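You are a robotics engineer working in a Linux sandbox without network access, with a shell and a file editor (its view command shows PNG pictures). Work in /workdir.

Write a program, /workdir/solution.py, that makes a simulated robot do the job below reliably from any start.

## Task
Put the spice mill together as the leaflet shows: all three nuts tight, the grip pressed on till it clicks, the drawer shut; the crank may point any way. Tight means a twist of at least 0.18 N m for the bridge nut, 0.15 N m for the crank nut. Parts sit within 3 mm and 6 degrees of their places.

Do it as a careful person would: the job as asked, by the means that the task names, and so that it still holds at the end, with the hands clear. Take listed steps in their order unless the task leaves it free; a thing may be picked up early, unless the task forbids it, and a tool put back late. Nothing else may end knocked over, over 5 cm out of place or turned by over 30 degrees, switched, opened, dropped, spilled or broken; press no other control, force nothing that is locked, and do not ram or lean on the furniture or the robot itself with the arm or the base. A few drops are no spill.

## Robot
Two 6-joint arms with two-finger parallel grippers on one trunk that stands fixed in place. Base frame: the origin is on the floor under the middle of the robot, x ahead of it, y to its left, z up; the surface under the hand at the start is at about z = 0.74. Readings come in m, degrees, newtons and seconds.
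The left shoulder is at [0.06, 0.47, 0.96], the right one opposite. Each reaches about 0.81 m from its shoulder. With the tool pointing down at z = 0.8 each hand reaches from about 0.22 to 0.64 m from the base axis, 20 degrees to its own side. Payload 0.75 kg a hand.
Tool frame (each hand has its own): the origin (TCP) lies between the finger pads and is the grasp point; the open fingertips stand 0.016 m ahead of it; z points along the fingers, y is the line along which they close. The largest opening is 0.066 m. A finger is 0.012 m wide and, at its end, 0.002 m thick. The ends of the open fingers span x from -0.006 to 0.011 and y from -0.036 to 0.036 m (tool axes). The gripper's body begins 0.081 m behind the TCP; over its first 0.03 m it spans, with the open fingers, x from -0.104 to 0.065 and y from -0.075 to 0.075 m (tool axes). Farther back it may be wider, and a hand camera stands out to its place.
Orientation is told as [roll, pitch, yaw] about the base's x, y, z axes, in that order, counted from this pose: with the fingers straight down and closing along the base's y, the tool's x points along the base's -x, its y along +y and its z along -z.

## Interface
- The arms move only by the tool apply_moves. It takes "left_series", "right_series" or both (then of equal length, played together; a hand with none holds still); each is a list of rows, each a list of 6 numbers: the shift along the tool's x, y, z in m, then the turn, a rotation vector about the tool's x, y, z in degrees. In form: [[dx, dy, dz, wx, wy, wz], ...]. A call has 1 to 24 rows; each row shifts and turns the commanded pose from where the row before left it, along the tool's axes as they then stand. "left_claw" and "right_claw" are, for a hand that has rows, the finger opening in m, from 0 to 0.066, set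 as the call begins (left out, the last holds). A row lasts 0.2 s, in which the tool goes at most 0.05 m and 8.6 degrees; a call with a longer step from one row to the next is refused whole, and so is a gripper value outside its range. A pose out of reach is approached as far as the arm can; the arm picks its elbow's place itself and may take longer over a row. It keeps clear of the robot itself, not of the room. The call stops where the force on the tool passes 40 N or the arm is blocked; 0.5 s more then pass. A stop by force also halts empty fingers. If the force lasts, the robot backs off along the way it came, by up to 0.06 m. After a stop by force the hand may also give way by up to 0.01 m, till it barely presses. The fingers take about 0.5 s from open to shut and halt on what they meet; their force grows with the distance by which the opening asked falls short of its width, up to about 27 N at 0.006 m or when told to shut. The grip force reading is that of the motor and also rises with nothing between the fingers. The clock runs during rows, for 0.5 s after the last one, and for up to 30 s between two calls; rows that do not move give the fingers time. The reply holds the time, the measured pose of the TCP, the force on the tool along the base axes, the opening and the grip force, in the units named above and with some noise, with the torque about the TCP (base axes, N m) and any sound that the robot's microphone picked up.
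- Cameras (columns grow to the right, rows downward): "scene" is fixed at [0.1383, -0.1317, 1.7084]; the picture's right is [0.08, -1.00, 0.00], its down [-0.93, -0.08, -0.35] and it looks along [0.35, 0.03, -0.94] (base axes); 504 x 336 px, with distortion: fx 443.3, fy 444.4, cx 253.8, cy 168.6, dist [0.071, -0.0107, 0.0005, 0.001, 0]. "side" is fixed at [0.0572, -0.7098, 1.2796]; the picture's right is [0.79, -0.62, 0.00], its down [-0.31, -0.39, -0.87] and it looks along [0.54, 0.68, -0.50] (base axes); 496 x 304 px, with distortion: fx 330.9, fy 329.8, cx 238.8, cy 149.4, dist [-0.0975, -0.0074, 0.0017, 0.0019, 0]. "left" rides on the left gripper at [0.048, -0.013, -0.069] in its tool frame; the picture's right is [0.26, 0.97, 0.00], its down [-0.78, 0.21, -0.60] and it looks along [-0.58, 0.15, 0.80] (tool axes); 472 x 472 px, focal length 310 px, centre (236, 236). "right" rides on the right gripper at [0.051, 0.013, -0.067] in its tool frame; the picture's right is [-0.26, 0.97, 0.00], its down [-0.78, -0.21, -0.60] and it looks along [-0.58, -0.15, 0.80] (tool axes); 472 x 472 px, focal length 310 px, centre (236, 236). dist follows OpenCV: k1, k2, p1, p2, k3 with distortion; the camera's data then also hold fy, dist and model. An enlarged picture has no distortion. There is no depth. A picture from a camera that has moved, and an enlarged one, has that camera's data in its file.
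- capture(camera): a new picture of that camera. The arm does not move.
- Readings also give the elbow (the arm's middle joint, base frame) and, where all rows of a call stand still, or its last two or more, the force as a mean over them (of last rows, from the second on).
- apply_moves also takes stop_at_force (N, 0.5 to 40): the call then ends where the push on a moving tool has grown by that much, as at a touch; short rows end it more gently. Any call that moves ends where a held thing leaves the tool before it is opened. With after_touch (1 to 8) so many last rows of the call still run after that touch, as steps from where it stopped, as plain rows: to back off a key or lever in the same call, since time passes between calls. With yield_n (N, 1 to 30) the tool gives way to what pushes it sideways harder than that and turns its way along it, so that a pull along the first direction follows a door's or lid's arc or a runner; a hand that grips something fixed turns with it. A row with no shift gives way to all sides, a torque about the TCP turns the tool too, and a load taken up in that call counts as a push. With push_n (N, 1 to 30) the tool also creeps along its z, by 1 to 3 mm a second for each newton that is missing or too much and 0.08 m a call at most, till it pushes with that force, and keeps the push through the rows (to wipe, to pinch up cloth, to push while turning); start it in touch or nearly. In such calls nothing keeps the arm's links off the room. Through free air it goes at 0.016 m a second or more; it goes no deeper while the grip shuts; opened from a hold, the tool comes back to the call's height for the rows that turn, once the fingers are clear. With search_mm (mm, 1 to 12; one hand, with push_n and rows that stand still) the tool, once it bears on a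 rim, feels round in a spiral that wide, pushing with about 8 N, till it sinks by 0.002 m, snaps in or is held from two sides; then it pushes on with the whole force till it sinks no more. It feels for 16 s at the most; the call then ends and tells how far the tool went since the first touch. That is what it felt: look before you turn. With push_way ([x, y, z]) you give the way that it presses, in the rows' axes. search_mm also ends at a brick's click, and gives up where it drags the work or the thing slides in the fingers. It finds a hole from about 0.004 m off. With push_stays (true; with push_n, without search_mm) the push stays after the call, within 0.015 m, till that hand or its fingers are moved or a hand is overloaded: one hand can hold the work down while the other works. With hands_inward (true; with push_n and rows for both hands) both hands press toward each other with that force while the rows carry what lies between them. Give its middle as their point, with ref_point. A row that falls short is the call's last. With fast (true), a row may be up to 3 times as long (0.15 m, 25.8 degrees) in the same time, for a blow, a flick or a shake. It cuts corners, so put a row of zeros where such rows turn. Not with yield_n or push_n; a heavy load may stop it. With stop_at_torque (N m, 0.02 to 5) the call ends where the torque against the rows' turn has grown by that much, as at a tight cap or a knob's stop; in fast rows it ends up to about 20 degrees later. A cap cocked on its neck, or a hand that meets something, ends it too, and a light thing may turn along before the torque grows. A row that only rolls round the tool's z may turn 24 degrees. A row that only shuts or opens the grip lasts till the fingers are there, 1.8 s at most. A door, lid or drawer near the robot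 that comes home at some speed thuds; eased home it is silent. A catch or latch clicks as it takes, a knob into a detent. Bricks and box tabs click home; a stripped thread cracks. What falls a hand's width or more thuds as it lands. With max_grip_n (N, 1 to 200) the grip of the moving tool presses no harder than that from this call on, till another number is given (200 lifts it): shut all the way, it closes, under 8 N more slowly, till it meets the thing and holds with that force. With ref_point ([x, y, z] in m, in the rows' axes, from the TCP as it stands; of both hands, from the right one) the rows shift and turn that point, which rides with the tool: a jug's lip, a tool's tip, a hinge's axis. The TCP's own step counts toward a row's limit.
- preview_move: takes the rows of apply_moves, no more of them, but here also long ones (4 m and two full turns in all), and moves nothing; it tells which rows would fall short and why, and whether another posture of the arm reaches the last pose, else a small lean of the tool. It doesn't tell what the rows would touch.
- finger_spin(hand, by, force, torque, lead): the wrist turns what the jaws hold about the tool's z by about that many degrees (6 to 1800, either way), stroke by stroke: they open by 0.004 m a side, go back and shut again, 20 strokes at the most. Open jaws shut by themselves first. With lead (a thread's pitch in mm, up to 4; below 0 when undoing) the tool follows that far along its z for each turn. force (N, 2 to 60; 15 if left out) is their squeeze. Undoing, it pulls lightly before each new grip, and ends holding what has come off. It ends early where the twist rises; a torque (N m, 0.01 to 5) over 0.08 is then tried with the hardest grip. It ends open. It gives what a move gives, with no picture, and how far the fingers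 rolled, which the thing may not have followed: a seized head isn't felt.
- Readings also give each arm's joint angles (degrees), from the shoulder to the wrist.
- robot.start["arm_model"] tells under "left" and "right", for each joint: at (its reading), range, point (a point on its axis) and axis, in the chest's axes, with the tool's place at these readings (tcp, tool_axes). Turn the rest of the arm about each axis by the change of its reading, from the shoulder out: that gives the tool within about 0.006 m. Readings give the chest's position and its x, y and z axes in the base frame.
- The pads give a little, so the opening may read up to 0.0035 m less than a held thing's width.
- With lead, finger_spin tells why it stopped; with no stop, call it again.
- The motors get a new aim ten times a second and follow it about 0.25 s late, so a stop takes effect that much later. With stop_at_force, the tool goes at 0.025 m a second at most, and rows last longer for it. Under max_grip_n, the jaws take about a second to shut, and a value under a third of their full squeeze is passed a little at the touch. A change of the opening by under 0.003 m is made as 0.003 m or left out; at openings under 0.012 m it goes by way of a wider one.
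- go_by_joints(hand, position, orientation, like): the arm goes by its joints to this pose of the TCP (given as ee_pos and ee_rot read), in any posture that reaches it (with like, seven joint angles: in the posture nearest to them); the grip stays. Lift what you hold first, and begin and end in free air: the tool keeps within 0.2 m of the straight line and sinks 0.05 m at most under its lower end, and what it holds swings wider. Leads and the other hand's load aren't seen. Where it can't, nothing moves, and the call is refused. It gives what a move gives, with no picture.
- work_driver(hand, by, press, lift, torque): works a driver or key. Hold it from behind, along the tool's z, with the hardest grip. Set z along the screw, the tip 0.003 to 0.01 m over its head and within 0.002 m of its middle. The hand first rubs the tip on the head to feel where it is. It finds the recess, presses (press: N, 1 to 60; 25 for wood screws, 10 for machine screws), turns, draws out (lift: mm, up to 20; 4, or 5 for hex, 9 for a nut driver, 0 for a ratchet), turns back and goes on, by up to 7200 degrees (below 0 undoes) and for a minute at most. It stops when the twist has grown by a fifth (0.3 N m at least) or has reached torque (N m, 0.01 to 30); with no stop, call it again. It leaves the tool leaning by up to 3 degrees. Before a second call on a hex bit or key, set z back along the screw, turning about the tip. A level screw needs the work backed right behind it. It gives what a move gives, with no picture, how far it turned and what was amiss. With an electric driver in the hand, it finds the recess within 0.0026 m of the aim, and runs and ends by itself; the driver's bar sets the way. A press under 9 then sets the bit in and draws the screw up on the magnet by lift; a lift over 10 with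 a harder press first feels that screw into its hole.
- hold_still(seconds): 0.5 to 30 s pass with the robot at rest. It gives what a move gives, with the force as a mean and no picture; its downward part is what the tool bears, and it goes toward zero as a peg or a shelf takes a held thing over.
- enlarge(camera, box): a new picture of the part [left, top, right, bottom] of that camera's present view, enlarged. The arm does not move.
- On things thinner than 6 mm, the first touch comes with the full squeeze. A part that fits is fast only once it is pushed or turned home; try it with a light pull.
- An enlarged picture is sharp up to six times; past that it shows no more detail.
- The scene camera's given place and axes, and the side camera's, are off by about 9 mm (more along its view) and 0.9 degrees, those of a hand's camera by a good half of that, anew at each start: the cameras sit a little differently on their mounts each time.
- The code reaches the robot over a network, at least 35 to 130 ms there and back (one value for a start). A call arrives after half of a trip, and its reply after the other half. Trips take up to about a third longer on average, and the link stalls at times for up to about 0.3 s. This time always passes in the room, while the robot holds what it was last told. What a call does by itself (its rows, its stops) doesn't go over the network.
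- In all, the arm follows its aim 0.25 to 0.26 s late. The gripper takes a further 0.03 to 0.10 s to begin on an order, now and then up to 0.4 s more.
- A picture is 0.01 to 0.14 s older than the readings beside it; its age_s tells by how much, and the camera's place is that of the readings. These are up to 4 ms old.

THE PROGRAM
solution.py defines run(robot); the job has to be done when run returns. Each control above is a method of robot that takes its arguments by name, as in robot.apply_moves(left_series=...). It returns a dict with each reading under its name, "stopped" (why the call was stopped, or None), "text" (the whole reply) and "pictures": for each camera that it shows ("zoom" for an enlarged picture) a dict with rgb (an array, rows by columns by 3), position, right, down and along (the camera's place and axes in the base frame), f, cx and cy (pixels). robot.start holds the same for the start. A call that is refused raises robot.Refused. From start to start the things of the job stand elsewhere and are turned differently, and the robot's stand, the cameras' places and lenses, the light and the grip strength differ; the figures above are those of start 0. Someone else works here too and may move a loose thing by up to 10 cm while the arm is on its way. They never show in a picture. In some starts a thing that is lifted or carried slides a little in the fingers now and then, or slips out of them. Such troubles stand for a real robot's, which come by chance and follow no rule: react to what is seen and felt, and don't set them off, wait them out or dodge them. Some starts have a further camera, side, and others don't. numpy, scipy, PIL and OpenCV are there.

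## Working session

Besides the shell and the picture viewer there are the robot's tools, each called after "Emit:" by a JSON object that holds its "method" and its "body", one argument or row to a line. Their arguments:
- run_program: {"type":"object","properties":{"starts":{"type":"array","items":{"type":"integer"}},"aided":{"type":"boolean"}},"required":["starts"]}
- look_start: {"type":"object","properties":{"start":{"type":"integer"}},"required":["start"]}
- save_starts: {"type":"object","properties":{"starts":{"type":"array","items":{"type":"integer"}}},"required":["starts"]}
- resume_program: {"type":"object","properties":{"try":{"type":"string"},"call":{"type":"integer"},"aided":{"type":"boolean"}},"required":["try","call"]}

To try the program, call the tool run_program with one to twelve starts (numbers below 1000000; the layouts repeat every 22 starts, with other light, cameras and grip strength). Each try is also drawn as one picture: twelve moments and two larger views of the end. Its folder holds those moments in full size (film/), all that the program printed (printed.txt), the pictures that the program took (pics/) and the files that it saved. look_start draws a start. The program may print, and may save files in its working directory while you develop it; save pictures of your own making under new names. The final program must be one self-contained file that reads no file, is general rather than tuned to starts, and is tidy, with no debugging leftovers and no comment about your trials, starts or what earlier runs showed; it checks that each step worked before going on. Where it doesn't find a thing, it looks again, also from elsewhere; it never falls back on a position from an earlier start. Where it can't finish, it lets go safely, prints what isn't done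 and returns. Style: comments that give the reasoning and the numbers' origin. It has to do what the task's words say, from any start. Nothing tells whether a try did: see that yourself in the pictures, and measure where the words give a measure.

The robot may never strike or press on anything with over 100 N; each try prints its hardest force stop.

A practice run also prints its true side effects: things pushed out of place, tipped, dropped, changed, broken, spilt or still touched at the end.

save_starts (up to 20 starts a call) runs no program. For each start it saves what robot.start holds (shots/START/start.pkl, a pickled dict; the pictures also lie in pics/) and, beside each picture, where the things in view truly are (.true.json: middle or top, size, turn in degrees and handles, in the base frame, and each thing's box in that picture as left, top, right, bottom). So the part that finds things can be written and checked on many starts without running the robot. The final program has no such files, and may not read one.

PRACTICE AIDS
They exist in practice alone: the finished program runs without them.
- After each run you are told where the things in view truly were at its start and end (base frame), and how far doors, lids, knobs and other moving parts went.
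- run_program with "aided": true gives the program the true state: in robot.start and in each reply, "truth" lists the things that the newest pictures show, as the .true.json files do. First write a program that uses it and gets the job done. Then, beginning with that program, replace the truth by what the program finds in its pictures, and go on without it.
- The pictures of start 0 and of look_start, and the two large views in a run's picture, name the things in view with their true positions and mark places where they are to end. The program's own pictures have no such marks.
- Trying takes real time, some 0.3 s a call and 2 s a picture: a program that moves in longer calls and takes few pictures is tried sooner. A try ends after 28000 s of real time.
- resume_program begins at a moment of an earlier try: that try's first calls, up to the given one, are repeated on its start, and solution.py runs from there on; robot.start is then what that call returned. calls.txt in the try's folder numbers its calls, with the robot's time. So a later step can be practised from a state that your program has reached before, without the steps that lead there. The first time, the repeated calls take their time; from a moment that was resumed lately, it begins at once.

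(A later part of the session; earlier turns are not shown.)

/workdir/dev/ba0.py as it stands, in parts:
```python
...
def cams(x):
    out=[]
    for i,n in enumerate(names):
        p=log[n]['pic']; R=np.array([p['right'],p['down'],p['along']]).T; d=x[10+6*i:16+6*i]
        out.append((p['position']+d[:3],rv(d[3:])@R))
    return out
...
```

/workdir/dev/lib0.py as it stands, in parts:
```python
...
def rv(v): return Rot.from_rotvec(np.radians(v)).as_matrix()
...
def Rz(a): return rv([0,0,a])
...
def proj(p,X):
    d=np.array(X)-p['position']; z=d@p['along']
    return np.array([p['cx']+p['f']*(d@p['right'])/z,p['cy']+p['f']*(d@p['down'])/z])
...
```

```bash
cd /workdir; cat > dev/eng.py <<'E'
import numpy as np, cv2, pickle
from scipy.spatial.transform import Rotation as Rot
from lib0 import rv, vr, Rz, Ry, Rx, Rof, rpy_of
def T(R=None,p=(0,0,0)):
    M=np.eye(4); M[:3,3]=p
    if R is not None: M[:3,:3]=R
    return M
def inv(M): return T(M[:3,:3].T,-M[:3,:3].T@M[:3,3])
def ap(M,X): return np.asarray(X)@M[:3,:3].T+M[:3,3]
def dT(x): return T(rv(x[3:6]),x[:3])
def circle(r,n=32,c=(0,0)):
    a=np.arange(n)*2*np.pi/n; return np.c_[c[0]+r*np.cos(a),c[1]+r*np.sin(a)]
def rrect(x0,x1,y0,y1,r=0,n=4):
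    if r==0: return np.array([[x1,y1],[x0,y1],[x0,y0],[x1,y0]],float)
    out=[]
    for k,(cx,cy) in enumerate(((x1-r,y1-r),(x0+r,y1-r),(x0+r,y0+r),(x1-r,y0+r))):
        a=np.radians(90*k+np.linspace(0,90,n+1)); out.append(np.c_[cx+r*np.cos(a),cy+r*np.sin(a)])
    return np.vstack(out)
def at(o,z): return np.c_[o,np.full(len(o),z)]
def prism(o,z0,z1):
    c=np.tile(o.mean(0),(len(o),1)); return np.array([at(c,z0),at(o,z0),at(o,z1),at(c,z1)])
def lathe(prof,n=32,c=(0,0)): return np.array([at(circle(r,n,c),z) for r,z in prof])
class Body:
    def __init__(s,lofts,rims=()):
        V=[];Q=[];E=[];EF=[];mat=[];nv=nq=0
        for m,L in lofts:
            K,n,_=L.shape; i=nv+np.arange(K*n).reshape(K,n); j=np.roll(i,-1,1); f=nq+np.arange((K-1)*n).reshape(K-1,n)
            V.append(L.reshape(-1,3)); Q.append(np.stack([i[:-1],j[:-1],j[1:],i[1:]],-1).reshape(-1,4)); mat+=[m]*f.size
            E+=[np.stack([i[1:-1],j[1:-1]],-1).reshape(-1,2),np.stack([i[:-1],i[1:]],-1).reshape(-1,2)]
            EF+=[np.stack([f[:-1],f[1:]],-1).reshape(-1,2),np.stack([np.roll(f,1,1),f],-1).reshape(-1,2)]
            nv+=K*n; nq+=f.size
        Vv=np.vstack(V); Q=np.vstack(Q); N=np.cross(Vv[Q[:,2]]-Vv[Q[:,0]],Vv[Q[:,3]]-Vv[Q[:,1]]); N/=np.linalg.norm(N,axis=1)[:,None]+1e-12
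        E=np.vstack(E); EF=np.vstack(EF); s.n0=N[EF[:,0]]; s.n1=N[EF[:,1]]; s.sharp=(s.n0*s.n1).sum(1)<0.65
        for C in rims:
            n=len(C); i=nv+np.arange(n); V.append(C); E=np.vstack([E,np.c_[i,np.roll(i,-1)]]); nv+=n
            up=np.tile([0,0,1.],(n,1)); s.n0=np.vstack([s.n0,up]); s.n1=np.vstack([s.n1,up]); s.sharp=np.r_[s.sharp,np.ones(n,bool)]
        s.V=np.vstack(V); s.E=E; s.tri=np.vstack([Q[:,[0,1,2]],Q[:,[0,2,3]]]); s.N=np.vstack([N,N])
class View:
    def __init__(s,p,rgb):
        s.f,s.c=p['f'],np.array([p['cx'],p['cy']])-0.5; s.rgb=rgb; s.img=cv2.GaussianBlur(rgb.astype(np.float32),(0,0),0.7)
        R=np.array([p['right'],p['down'],p['along']]).T; u,_,vt=np.linalg.svd(R); s.T=T(u@vt,p['position']*1e3)
    def px(s,X): return s.c+s.f*X[...,:2]/np.maximum(X[...,2:],1)
def samples(view,body,M,others=(),gap=5):
    eye=inv(M)[:3,3]; a,b=body.V[body.E[:,0]],body.V[body.E[:,1]]
    f0=((eye-a)*body.n0).sum(1)>0; f1=((eye-a)*body.n1).sum(1)>0
    k=np.flatnonzero((f0!=f1)|(body.sharp&f0))
    A,B=ap(M,a[k]),ap(M,b[k]); ok=(A[:,2]>5)&(B[:,2]>5); k,A,B=k[ok],A[ok],B[ok]
    L=np.minimum(np.linalg.norm(view.px(A)-view.px(B),axis=1),1500); cum=np.r_[0,np.cumsum(L)]
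    pos=np.arange(gap/2,cum[-1],gap); e=np.searchsorted(cum,pos,side='right')-1; t=((pos-cum[e])/L[e])[:,None]
    P=A[e]*(1-t)+B[e]*t; u=view.px(P); h,w=view.img.shape[:2]
    ok=(u[:,0]>3)&(u[:,0]<w-4)&(u[:,1]>3)&(u[:,1]<h-4)
    e,t,P,u=e[ok],t[ok],P[ok],u[ok]
    ok=~hidden(view,P,[(body,M),*others])
    e,t=e[ok],t[ok]; d=view.px(B[e])-view.px(A[e]); d/=np.linalg.norm(d,axis=1)[:,None]
    return body.E[k[e]],t,np.c_[d[:,1],-d[:,0]]
def hidden(view,P,bodies):
    hid=np.zeros(len(P),bool); D=(P/np.linalg.norm(P,axis=1)[:,None]).astype(np.float32); dist=np.linalg.norm(P,axis=1)[:,None]
    for b,M in bodies:
        V=ap(M,b.V)[b.tri]; det=(np.cross(V[:,0],V[:,1])*V[:,2]).sum(1); V,det=V[det<-1e-3],det[det<-1e-3]
        w=[D@(np.cross(V[:,(i+1)%3],V[:,(i+2)%3])/det[:,None]).T.astype(np.float32) for i in range(3)]
        hid|=((w[0]>=0)&(w[1]>=0)&(w[2]>=0)&((w[0]+w[1]+w[2])*(dist-1.0)>1)).any(1)
    return hid
def edges(view,u,n,reach):
    s=np.arange(-reach-2,reach+3,dtype=np.float32); tg=np.c_[-n[:,1],n[:,0]]; c=0
    for o in (-1.2,0,1.2):
        m=(u[:,None]+s[None,:,None]*n[:,None]+o*tg[:,None]).astype(np.float32); c=c+cv2.remap(view.img,m[...,0],m[...,1],cv2.INTER_LINEAR,borderMode=cv2.BORDER_REPLICATE)/3
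    d=c[:,2:]-c[:,:-2]; lum=d.mean(2,keepdims=True); g=np.sqrt(lum[...,0]**2+3*((d-lum)**2).sum(2))
    l,m,r=g[:,:-2],g[:,1:-1],g[:,2:]; peak=(m>=l)&(m>r)
    off=s[2:-2]+np.where(peak,0.5*(l-r)/np.minimum(l-2*m+r,-1e-6),0)
    rel=m/(c[:,2:-2].mean(2)+20)
    return off,np.where(peak,np.clip((rel-0.02)/0.12,0,1),0)*(1+np.minimum(rel,1))/1.3
def match(view,u,n,reach):
    off,w=edges(view,u,n,reach); sc=w*np.exp(-0.5*(off/(0.6*reach))**2); j=sc.argmax(1); i=np.arange(len(u))
    return off[i,j],np.minimum(w[i,j],1)
def fit(scene,x,prior,reaches=(12,8,5,3,2,2),gap=5,verbose=False):
    """scene(x) -> list of (view, body, cam_from_body, others)"""
    x=np.array(x,float)
    for reach in reaches:
        S=[]
        for view,body,M,oth in scene(x):
            E,t,n=samples(view,body,M,oth,gap)
            if len(E)==0: S.append((E,t,n,np.zeros(0),np.zeros(0))); continue
            u=view.px(ap(M,body.V[E[:,0]]*(1-t)+body.V[E[:,1]]*t)); off,w=match(view,u,n,reach)
            S.append((E,t,n,(u*n).sum(1)+off,w))
        def res(x):
            return np.concatenate([(v.px(ap(M,b.V[E[:,0]]*(1-t)+b.V[E[:,1]]*t))*n).sum(1)-g for (v,b,M,_),(E,t,n,g,w) in zip(scene(x),S)])
        w0=np.concatenate([s[4] for s in S]); r=res(x); p=prior(x)
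        J=np.array([(res(x+0.01*e)-r)/0.01 for e in np.eye(len(x))]).T; Jp=np.array([(prior(x+0.01*e)-p)/0.01 for e in np.eye(len(x))]).T
        d=np.zeros(len(x))
        for it in range(8):
            w=w0/(1+((r+J@d)/(0.25*reach))**2)**2 if it else w0
            H=J.T@(J*w[:,None])+Jp.T@Jp; d=-np.linalg.solve(H,J.T@(w*r)+Jp.T@p)
        x+=d; rr=r+J@d
        if verbose: print(reach,len(r),'inl',np.round((w0*(abs(rr)<1)).mean(),3),'rms',np.round(np.sqrt((w*rr**2).sum()/w.sum()),3))
    return x,np.linalg.inv(H),(w0*(abs(rr)<1)).mean()
def draw(items,sc=2):
    ims={}
    for view,body,M,oth in items:
        if id(view) not in ims: ims[id(view)]=cv2.resize(view.rgb[:,:,::-1],None,fx=sc,fy=sc,interpolation=cv2.INTER_CUBIC)
        im=ims[id(view)]; E,t,n=samples(view,body,M,oth,4)
        if len(E)==0: continue
        u=view.px(ap(M,body.V[E[:,0]]*(1-t)+body.V[E[:,1]]*t)); off,w=match(view,u,n,2)
        for p,o,k in zip(u,off,w): cv2.circle(im,tuple(np.int32(((p+0.5)*sc-0.5)*8)),6,(0,255,0) if abs(o)<1 and k>0.3 else (255,0,255),-1,cv2.LINE_AA,3)
    return list(ims.values())
def sheet(ims,cols,out,sc=1):
    ims=[cv2.resize(i,None,fx=sc,fy=sc,interpolation=cv2.INTER_AREA) for i in ims]
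    h=max(i.shape[0] for i in ims); w=max(i.shape[1] for i in ims); M=np.zeros(((len(ims)+cols-1)//cols*h,cols*w,3),np.uint8)
    for k,i in enumerate(ims): r,c=divmod(k,cols); M[r*h:r*h+i.shape[0],c*w:c*w+i.shape[1]]=i
    cv2.imwrite(out,M)
def load(run):
    out={}
    for e in pickle.load(open(f'{run}/log.pkl','rb')):
        v=View(e['pic'],cv2.imread(f"{run}/{e['name']}.png")[:,:,::-1].copy()); v.e=e; out[e['name']]=v
    return out
E
cat > dev/ba1.py <<'E'
import sys; sys.path.insert(0,'/workdir/dev')
from eng import *
from functools import lru_cache
V=load('runs/005_start0'); g0,cams=pickle.load(open('/tmp/ba0.pkl','rb'))
D=dict(top=70,tx0=-50,tx1=50,ty=60,tr=6,tth=16,bx0=-81,bx1=50,by=64,br=6,bth=8,rec=21.5,hexr=7,hexh=3,sr=3,tip=59,cx=42,cy=44,oy=29,oz=42,scx=-73,scy=56,dep=10)
K=list(D)
@lru_cache(200)
def mill(v):
    d=type('d',(),dict(zip(K,v)))
    L=[('w',prism(rrect(d.tx0,d.tx1,-d.ty,d.ty,d.tr),d.top-d.tth,d.top)),('w',prism(rrect(d.bx0,d.bx1,-d.by,d.by,d.br),0,d.bth)),
       ('w',prism(rrect(-d.cx,d.cx,d.oy,d.cy),d.bth,d.oz)),('w',prism(rrect(-d.cx,d.cx,-d.cy,-d.oy),d.bth,d.oz)),('w',prism(rrect(-d.cx,d.cx,-d.cy,d.cy),d.oz,d.top-d.tth))]
    rims=[at(circle(d.rec,48),d.top)]
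    for y in (-48,48):
        L+=[('b',prism(circle(d.hexr,6,(0,y)),d.top,d.top+d.hexh)),('s',lathe([(d.sr,d.top+d.hexh),(d.sr,d.top+d.tip-1),(d.sr-0.9,d.top+d.tip),(0,d.top+d.tip)],24,(0,y)))]
        rims.append(at(circle(3.5,24,(d.scx,np.sign(y)*d.scy)),d.bth+0.5))
    return Body(L,rims)
W=T(Rz(g0[9]),[g0[7]*1e3,g0[8]*1e3,740]); names=list(cams)
M0=[inv(T(cams[n][1],cams[n][0]*1e3))@W for n in names]
nd=len(K); x=np.r_[list(D.values()),np.zeros(6*len(names))]; x0=x.copy()
def scene(x):
    b=mill(tuple(x[:nd])); return [(V[n],b,M0[i]@T(p=[0,0,70])@dT(x[nd+6*i:])@T(p=[0,0,-70]),()) for i,n in enumerate(names)]
sig=np.r_[np.full(nd,5.),np.full(6*len(names),5.)]
if __name__=='__main__':
    x,C,q=fit(scene,x,lambda x:(x-x0)/sig,(16,12,10,8,6,5,4,3,2,2),verbose=True)
    print({k:round(v,2) for k,v in zip(K,x)})
    sheet(draw(scene(x)),3,'/tmp/m.png',0.55)
E
python3 dev/ba1.py
```

```text
16 4968 inl 0.626 rms 1.066
12 4908 inl 0.763 rms 0.692
10 4955 inl 0.791 rms 0.581
8 4952 inl 0.804 rms 0.488
6 4946 inl 0.81 rms 0.402
5 4943 inl 0.811 rms 0.355
4 4961 inl 0.807 rms 0.312
3 4964 inl 0.805 rms 0.256
2 5039 inl 0.802 rms 0.191
2 5035 inl 0.806 rms 0.191
{'top': np.float64(72.86), 'tx0': np.float64(-47.97), 'tx1': np.float64(47.77), 'ty': np.float64(59.91), 'tr': np.float64(5.93), 'tth': np.float64(21.87), 'bx0': np.float64(-84.0), 'bx1': np.float64(55.6), 'by': np.float64(65.86), 'br': np.float64(6.07), 'bth': np.float64(6.99), 'rec': np.float64(21.52), 'hexr': np.float64(6.06), 'hexh': np.float64(4.28), 'sr': np.float64(2.95), 'tip': np.float64(56.2), 'cx': np.float64(41.8), 'cy': np.float64(46.01), 'oy': np.float64(30.09), 'oz': np.float64(41.36), 'scx': np.float64(-72.06), 'scy': np.float64(56.26), 'dep': np.float64(10.0)}
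```

View /tmp/m.png

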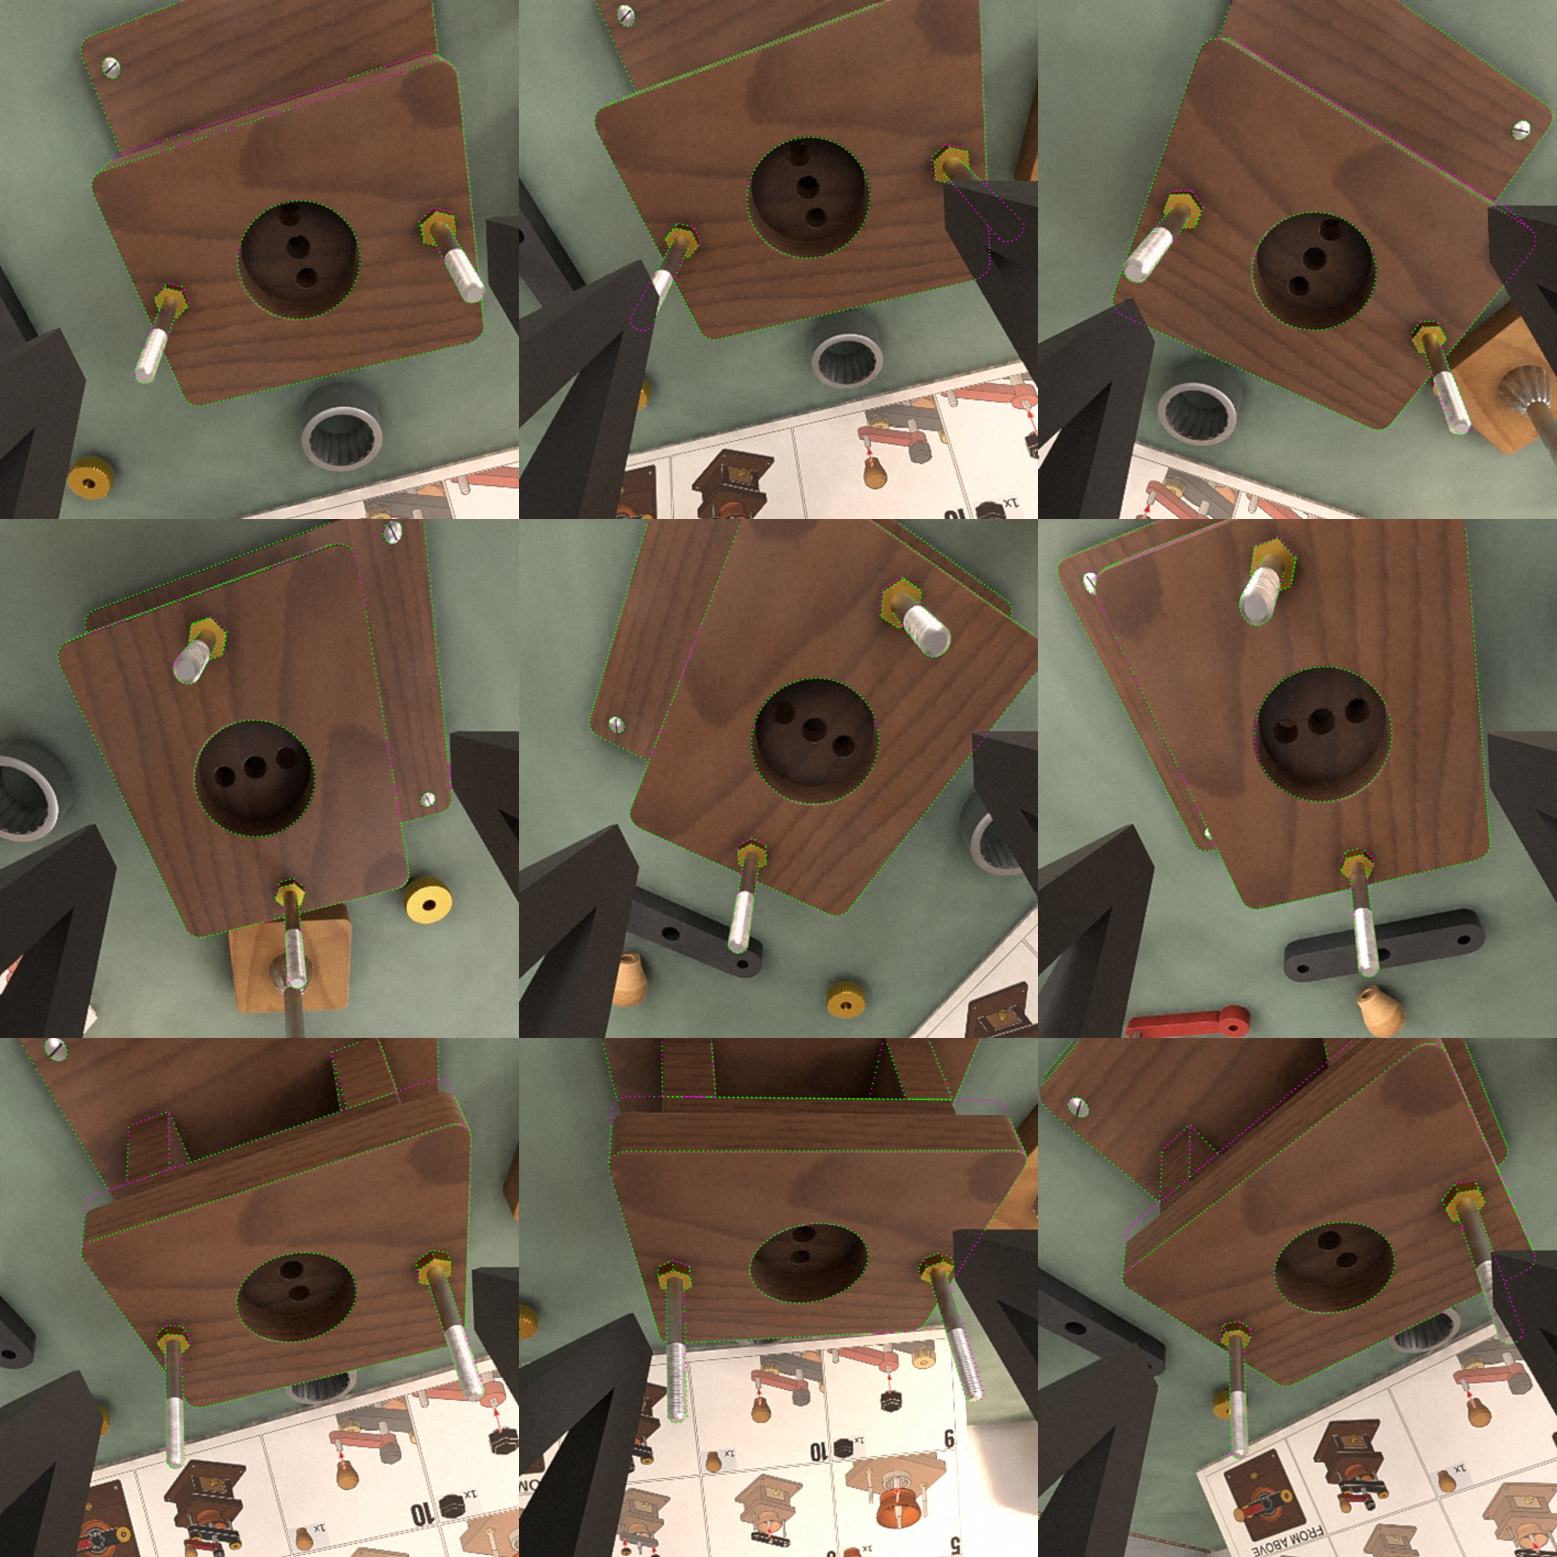

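```bash
cd /workdir; cat >> dev/eng.py <<'E'
def omaps(view,k):
    """edge strength for 8 directions at 1/k size"""
    if not hasattr(view,'om'): view.om={}
    if k not in view.om:
        im=cv2.GaussianBlur(view.img,(0,0),0.6*k)[::k,::k]; lum=im.mean(2,keepdims=True)
        c=np.concatenate([lum,1.7*(im-lum)],2)/(lum+20); raw=np.concatenate([lum,1.7*(im-lum)],2)
        gx=cv2.Sobel(raw,cv2.CV_32F,1,0)/4/(lum+20); gy=cv2.Sobel(raw,cv2.CV_32F,0,1)/4/(lum+20)
        a,b,c=(gx*gx).sum(2),(gx*gy).sum(2),(gy*gy).sum(2); mag=np.sqrt(a+c); th=0.5*np.arctan2(2*b,a-c)
        st=np.clip((mag-0.03)/0.15,0,1)
        view.om[k]=np.array([st*(np.cos(th-i*np.pi/8)**8-0.27) for i in range(8)],np.float32)
    return view.om[k]
def slide(view,u,n,rad,k=2):
    O=omaps(view,k); r=int(rad/k); P=np.pad(O,((0,0),(r+1,r+1),(r+1,r+1))); S=np.zeros((2*r+1,2*r+1),np.float32)
    o=np.round(np.arctan2(n[:,1],n[:,0])/(np.pi/8)).astype(int)%8
    for (x,y),i in zip(np.round(u/k).astype(int)+1,o): S+=P[i,y:y+2*r+1,x:x+2*r+1]
    j=np.unravel_index(S.argmax(),S.shape)
    return np.array([j[1]-r,j[0]-r])*k,S.max()/max(len(u),1)/0.73
def coarse(view,body,M,rad,k=2,others=(),scales=(1,)):
    best=None
    for sc in scales:
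        M1=M.copy(); M1[:3,3]*=sc
        E,t,n=samples(view,body,M1,others,6); P=ap(M1,body.V[E[:,0]]*(1-t)+body.V[E[:,1]]*t); d,s=slide(view,view.px(P),n,rad,k)
        M1[:2,3]+=d*P[:,2].mean()/view.f
        if best is None or s>best[0]: best=(s,M1)
    return best[1]
E
cat > dev/ba2.py <<'E'
import sys; sys.path.insert(0,'/workdir/dev')
from ba1 import *
import ba1
V6=load('runs/006_start0')
D.update(top=72.5,tx0=-48,tx1=48,tth=14,bx0=-84,bx1=56,by=66,bth=8,hexr=6.35,hexh=4,tip=56,cy=46,oy=30,oz=43,scx=-72)
x0=np.r_[list(D.values()),np.zeros(6*len(names))]
x,C,q=fit(scene,x0,lambda x:(x-x0)/np.r_[np.full(nd,0.1),np.full(6*len(names),5.)],(16,12,10,8,6,5))
for n in ('z_front','v_front','side_mill','scene_mill'):
    V[n]=V6[n]; names.append(n); M=coarse(V[n],mill(tuple(x[:nd])),inv(V[n].T)@W,60,3,scales=(0.94,0.97,1,1.03,1.06)); M0.append(M); x=np.r_[x,np.zeros(6)]
x0=x.copy()
x,C,q=fit(scene,x0,lambda x:(x-x0)/np.r_[np.full(nd,0.1),np.full(6*len(names),5.)],(16,12,10,8,6,5))
x,C,q=fit(scene,x,lambda x:(x-x0)/np.r_[np.full(nd,3),np.full(6*len(names),5.)],(8,6,5,4,3,2,2),verbose=True)
print({k:float(round(v,2)) for k,v in zip(K,x)})
sheet(draw(scene(x)[-5:-1]),2,'/tmp/m.png',0.75)
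E
python3 dev/ba2.py
```

```text
8 7899 inl 0.816 rms 0.46
6 7883 inl 0.822 rms 0.389
5 7890 inl 0.824 rms 0.347
4 7891 inl 0.825 rms 0.305
3 7886 inl 0.827 rms 0.256
2 7898 inl 0.826 rms 0.196
2 7903 inl 0.823 rms 0.195
{'top': 73.28, 'tx0': -47.94, 'tx1': 47.76, 'ty': 59.85, 'tr': 5.9, 'tth': 15.53, 'bx0': -84.0, 'bx1': 55.92, 'by': 65.9, 'br': 6.22, 'bth': 7.04, 'rec': 21.51, 'hexr': 6.05, 'hexh': 4.24, 'sr': 2.93, 'tip': 56.18, 'cx': 41.73, 'cy': 45.66, 'oy': 30.2, 'oz': 41.46, 'scx': -72.0, 'scy': 56.26, 'dep': 10.0}
```

View /tmp/m.png

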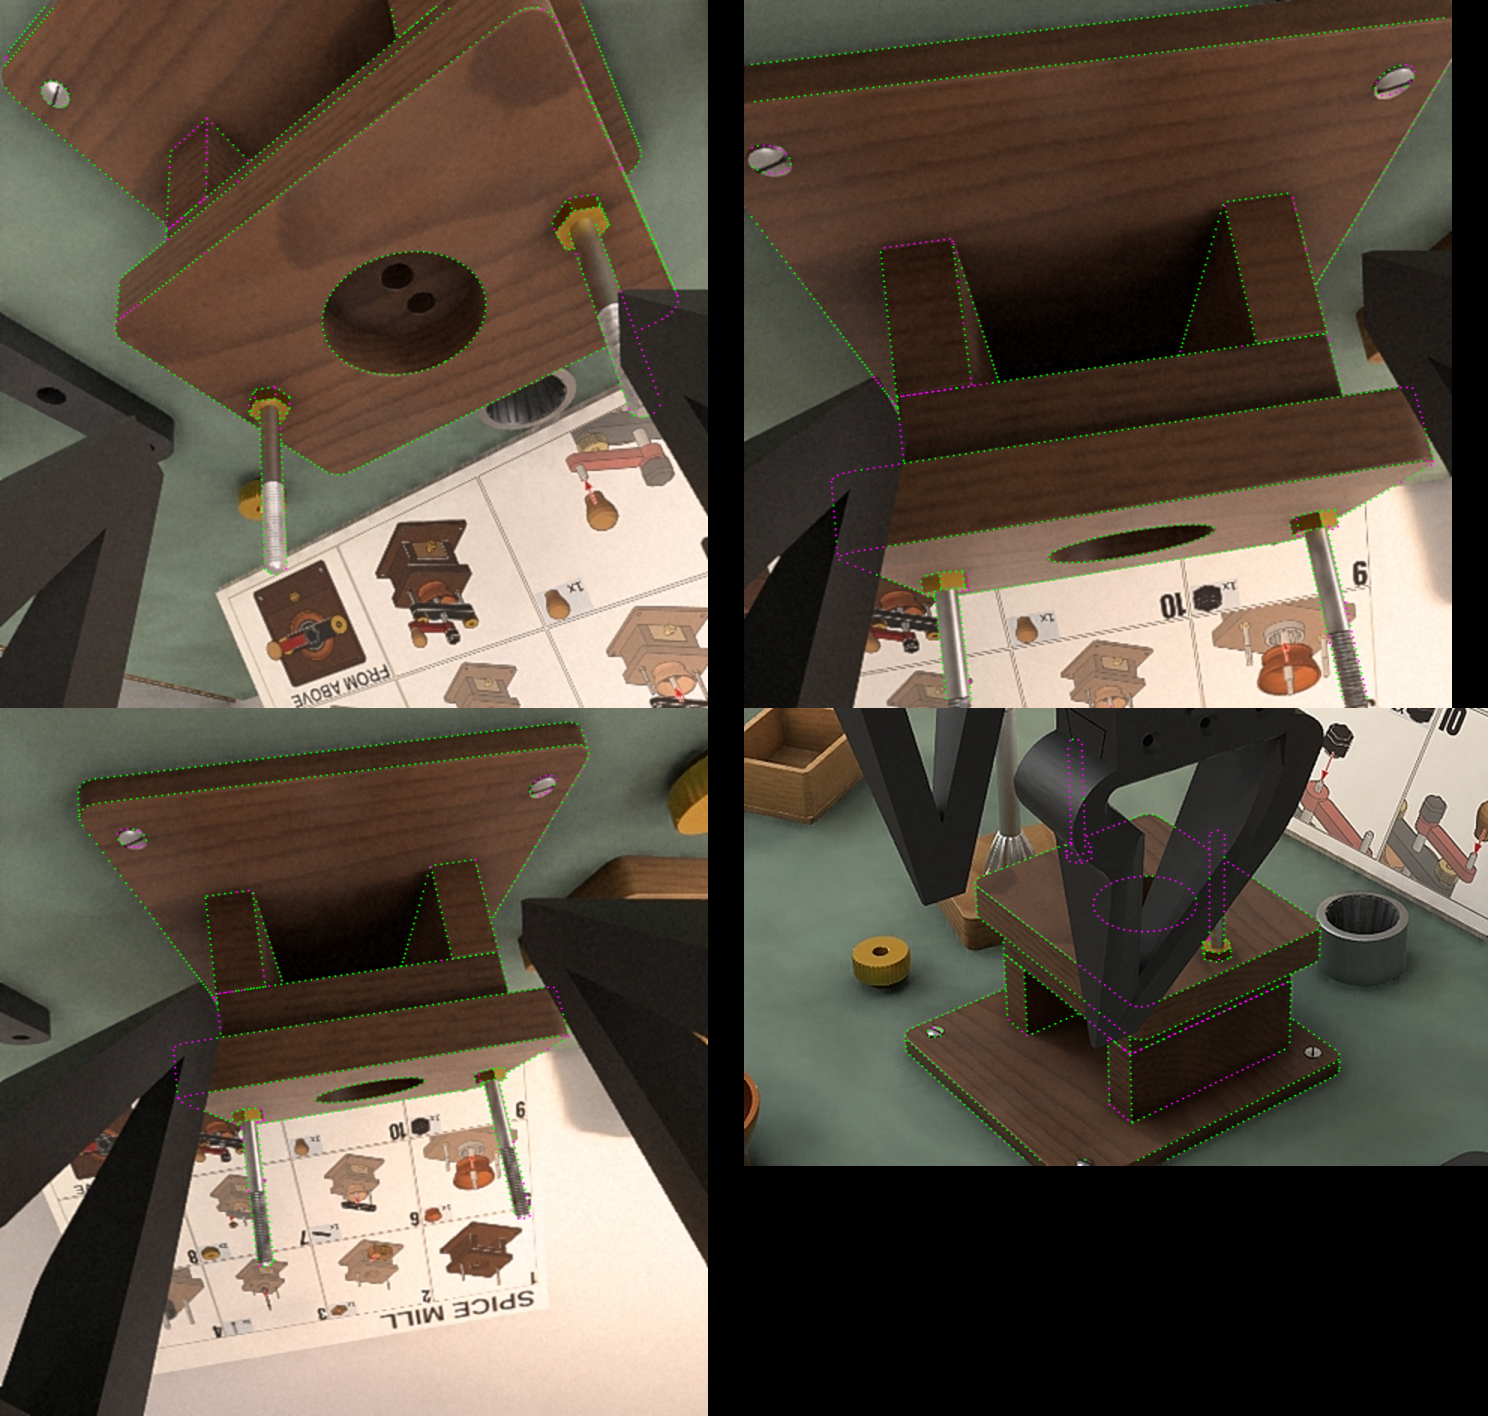

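```bash
cd /workdir; cat > dev/parts0.py <<'E'
import sys; sys.path.insert(0,'/workdir/dev')
from eng import *
from functools import lru_cache
V=load('runs/006_start0')
TR={}
import json
for t in json.load(open('shots/0/pics/000_scene.true.json'))['things']: TR.setdefault(t['name'],t)
def star(r0,r1,n=48,ph=0):
    a=np.arange(n)*2*np.pi/n; r=(r0+r1)/2+(r0-r1)/2*np.cos(6*a+ph); return np.c_[r*np.cos(a),r*np.sin(a)]
def pose(name,dy=0,off=(0,0,0)):
    t=TR[name]; return T(Rz(t['yaw']+dy),[t['centre'][0]*1e3,t['centre'][1]*1e3,740])@T(p=off)
def run(D,build,W,names,fixed=(),out='/tmp/m.png',rot=4,cols=3):
    K=list(D); nd=len(K)
    @lru_cache(100)
    def body(v): return build(type('d',(),dict(zip(K,v))))
    b=body(tuple(D.values())); c=(b.V.min(0)+b.V.max(0))/2
    M0=[coarse(V[n],b,inv(V[n].T)@W,150,3,scales=(0.88,0.91,0.94,0.97,1,1.03,1.06,1.09,1.12) if n[0]=='z' else (1,)) for n in names]
    def scene(x):
        b=body(tuple(x[:nd])); return [(V[n],b,M0[i]@T(p=c)@dT(x[nd+6*i:])@T(p=-c),()) for i,n in enumerate(names)]
    x0=np.r_[list(D.values()),np.zeros(6*len(names))]
    ps=np.concatenate([[8,8,8,rot,rot,rot] if n[0]=='z' else [4,4,4,.5,.5,rot] for n in names])
    x,C,q=fit(scene,x0,lambda x:(x-x0)/np.r_[[0.01 if k in fixed else 0.3 for k in K],ps/8],(24,16,12,10),gap=4)
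    x,C,q=fit(scene,x,lambda x:(x-x0)/np.r_[[0.01 if k in fixed else 1.5 for k in K],ps/4],(12,10,8,6,5,4,3,2,2),gap=4)
    print(q,{k:float(round(v,2)) for k,v in zip(K,x)})
    ims=draw(scene(x)); return ims
ims=[]
which=sys.argv[1:]
if 'grip' in which:
    zs=[0,3,6,9,12,15,18,21,24,27,30,32]; rs=[8,8,8.3,9.3,10.5,11.8,12.8,13.4,13.3,12,9,5.5]
    D={f'r{z}':r for z,r in zip(zs,rs)}; D['h']=33
    def b(d): return Body([('w',lathe([(0,0)]+[(getattr(d,f'r{z}'),z) for z in zs]+[(0,d.h)]))])
    W=T(Rz(-90)@Ry(75),[470,-332,752])@T(p=[0,0,-16.5])
    ims+=run(D,b,W,['z_grip0','z_grip1','z_grip2','scene_crank_grip','side_crank_grip'],('h','r24'),rot=10)
if 'crank' in which:
    D=dict(hr=11,hh=12,aw=7,az0=0,az=9,ax=79,px=72,pr=3,ph=25,hole=3.5,ar=6)
    def b(d): return Body([('r',prism(circle(d.hr),0,d.hh)),('r',prism(rrect(8,d.ax,-d.aw,d.aw,d.ar),d.az0,d.az)),('s',prism(circle(d.pr,24,(d.px,0)),d.az,d.ph))],[at(circle(d.hole,24),d.hh)])
    ims+=run(D,b,pose('mill crank',0,(-34,0,0)),['z_crank0','z_crank1','scene_mill_crank','side_mill_crank'],('ax','az0'))
if 'bridge' in which:
    D=dict(l=60,w=12,r=10,h=14,hx=48,h1=3.5,h0=5.5)
    def b(d): return Body([('k',prism(rrect(-d.l,d.l,-d.w,d.w,d.r,6),0,d.h))],[at(circle(r,24,(x,0)),d.h) for r,x in ((d.h1,d.hx),(d.h1,-d.hx),(d.h0,0))])
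    ims+=run(D,b,pose('mill bridge'),['z_bridge0','scene_mill_bridge','side_mill_bridge'],('hx',))
if 'cnut' in which:
    D=dict(r0=12.5,r1=10.5,h=18,hc=15,t0=10,t1=8.5,zb=0)
    def b(d): return Body([('k',np.array([at(star(0,0),d.zb),at(star(d.r0,d.r1),d.zb),at(star(d.r0,d.r1),d.hc),at(star(d.t0,d.t1),d.h),at(star(0,0),d.h)]))])
    ims+=run(D,b,pose('crank nut'),['z_cnut0','z_cnut1','scene_crank_nut','side_crank_nut'],('r0','h'))
if 'bnut' in which:
    D=dict(r=13,z0=4,h=16,hole=3.5,rb=7)
    def b(d): return Body([('b',lathe([(0,0),(d.rb,0),(d.rb,d.z0),(d.r,d.z0),(d.r,d.h),(0,d.h)]))],[at(circle(d.hole,24),d.h)])
    ims+=run(D,b,pose('bridge nut'),['z_bnut0','scene_bridge_nut','side_bridge_nut'],('r','h'))
if 'hopper' in which:
    zs=[0,5,10,13,16,20,24,28,31,34]; rs=[25,25,24.5,24.5,26.5,29,31,32.5,33.3,34]
    D={f'r{z}':r for z,r in zip(zs,rs)}; D.update(ri=31.5,rh=19,zh=10,h=34)
    def b(d): return Body([('c',lathe([(d.rh,d.zh),(21.5,0)]+[(getattr(d,f'r{z}'),z if z<34 else d.h) for z in zs]+[(d.ri,d.h),(26,20),(d.rh,d.zh)],48))])
    ims+=run(D,b,pose('copper hopper'),['z_hopper0','z_hopper1','scene_copper_hopper','side_copper_hopper'],('r34',))
if 'ring' in which:
    D=dict(r=21,h=26,ri=17,rb=15)
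    def b(d): return Body([('s',lathe([(d.rb,0),(d.r,0),(d.r,d.h),(d.ri,d.h),(d.rb,0)],48))])
    ims+=run(D,b,pose('ring burr'),['z_ring0','scene_ring_burr','side_ring_burr'],('r',))
if 'spindle' in which:
    D=dict(cz=18,cr=13,cr1=7,cz1=38,sr=5,sz=100,tr=3,tz=124,bw=35,bh=18,br=6,cz0=20)
    def b(d): return Body([('w',prism(rrect(-d.bw,d.bw,-d.bw,d.bw,d.br),0,d.bh)),('s',lathe([(0,d.cz),(d.cr,d.cz),(d.cr,d.cz0),(d.cr1,d.cz1),(d.sr,d.cz1),(d.sr,d.sz),(d.tr,d.sz),(d.tr,d.tz-1),(d.tr-1,d.tz),(0,d.tz)]))])
    ims+=run(D,b,pose('spindle block'),['z_spindle0','v_spindle0','scene_burr_spindle','side_burr_spindle'],('bw','cz'))
if 'drawer' in which:
    D=dict(fw=29,fh=32,y0=-25,ft=6,w=28,h=30,y1=44,wt=4,k0=-44.5,kr=8,kz=16,nr=4.5,kn=-35,fl=4)
    def b(d):
        o=rrect(-d.w,d.w,d.y0+d.ft,d.y1); i=rrect(-d.w+d.wt,d.w-d.wt,d.y0+d.ft,d.y1-d.wt); c=o*0
        kn=ap(T(Rx(90),[0,0,d.kz]),lathe([(d.nr,-d.y0),(d.nr,-d.kn-1),(d.kr,-d.kn+1),(d.kr,-d.k0-3),(d.kr-3,-d.k0),(0,-d.k0)],24))
        return Body([('w',np.array([at(c,0),at(o,0),at(o,d.h),at(i,d.h),at(i,d.fl),at(c,d.fl)])),('w',prism(rrect(-d.fw,d.fw,d.y0,d.y0+d.ft),0,d.fh)),('b',kn)])
    ims+=run(D,b,pose('spice drawer'),['z_drawer0','z_drawer1','scene_spice_drawer','side_spice_drawer'],('fw','y1'))
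sheet(ims,4,'/tmp/m.png',0.42)
E
python3 dev/parts0.py grip crank bridge cnut
```

```text
0.5287063 {'r0': 8.08, 'r3': 8.42, 'r6': 8.74, 'r9': 9.88, 'r12': 10.92, 'r15': 11.97, 'r18': 12.88, 'r21': 13.37, 'r24': 13.3, 'r27': 12.27, 'r30': 9.72, 'r32': 5.87, 'h': 33.0}
0.8483389 {'hr': 11.01, 'hh': 11.46, 'aw': 6.95, 'az0': -0.0, 'az': 9.46, 'ax': 79.0, 'px': 69.95, 'pr': 3.11, 'ph': 24.25, 'hole': 3.36, 'ar': 6.52}
0.8314087 {'l': 59.55, 'w': 11.91, 'r': 11.06, 'h': 13.95, 'hx': 48.0, 'h1': 3.74, 'h0': 5.51}
0.68079984 {'r0': 12.5, 'r1': 10.73, 'h': 18.0, 'hc': 15.06, 't0': 9.68, 't1': 8.3, 'zb': 4.1}
```

View /tmp/m.png

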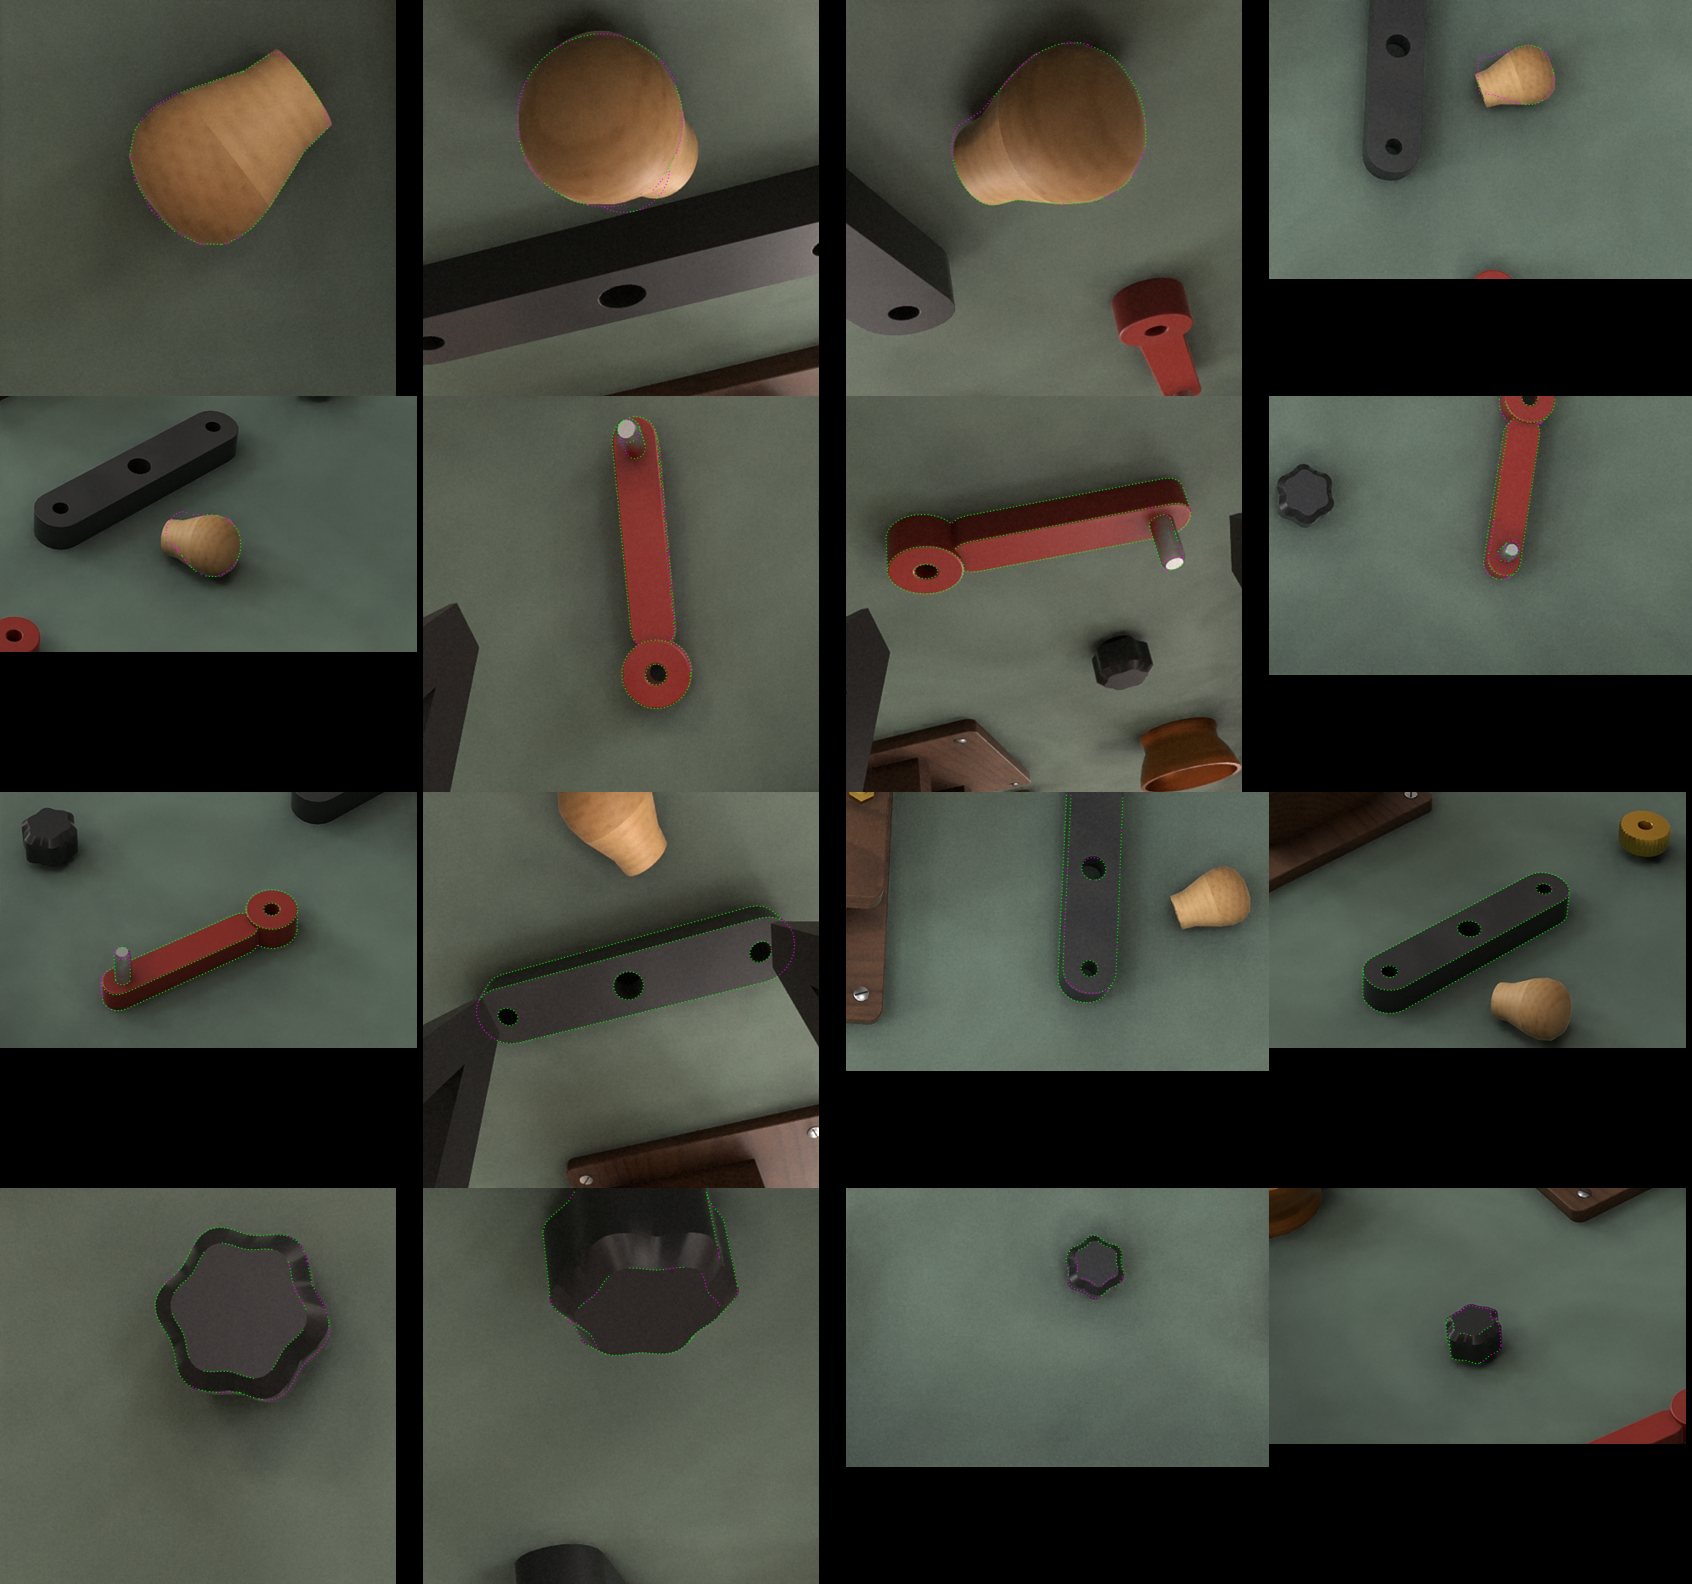

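```bash
cd /workdir; python3 dev/parts0.py hopper spindle drawer ring
```

```text
0.8183613 {'r0': 27.12, 'r5': 26.72, 'r10': 24.89, 'r13': 26.69, 'r16': 28.42, 'r20': 30.41, 'r24': 31.74, 'r28': 33.07, 'r31': 33.86, 'r34': 34.0, 'ri': 31.42, 'rh': 19.0, 'zh': 10.0, 'h': 34.37}
0.6764753 {'r': 21.0, 'h': 24.05, 'ri': 17.19, 'rb': 15.0}
0.5830687 {'cz': 18.0, 'cr': 13.43, 'cr1': 5.16, 'cz1': 37.22, 'sr': 4.18, 'sz': 102.59, 'tr': 0.01, 'tz': 123.62, 'bw': 35.0, 'bh': 17.17, 'br': 5.98, 'cz0': 18.38}
0.69498783 {'fw': 29.0, 'fh': 30.03, 'y0': -27.37, 'ft': 6.01, 'w': 28.76, 'h': 29.99, 'y1': 44.0, 'wt': 3.85, 'k0': -45.39, 'kr': 8.62, 'kz': 15.39, 'nr': 4.32, 'kn': -36.66, 'fl': 1.92}
```

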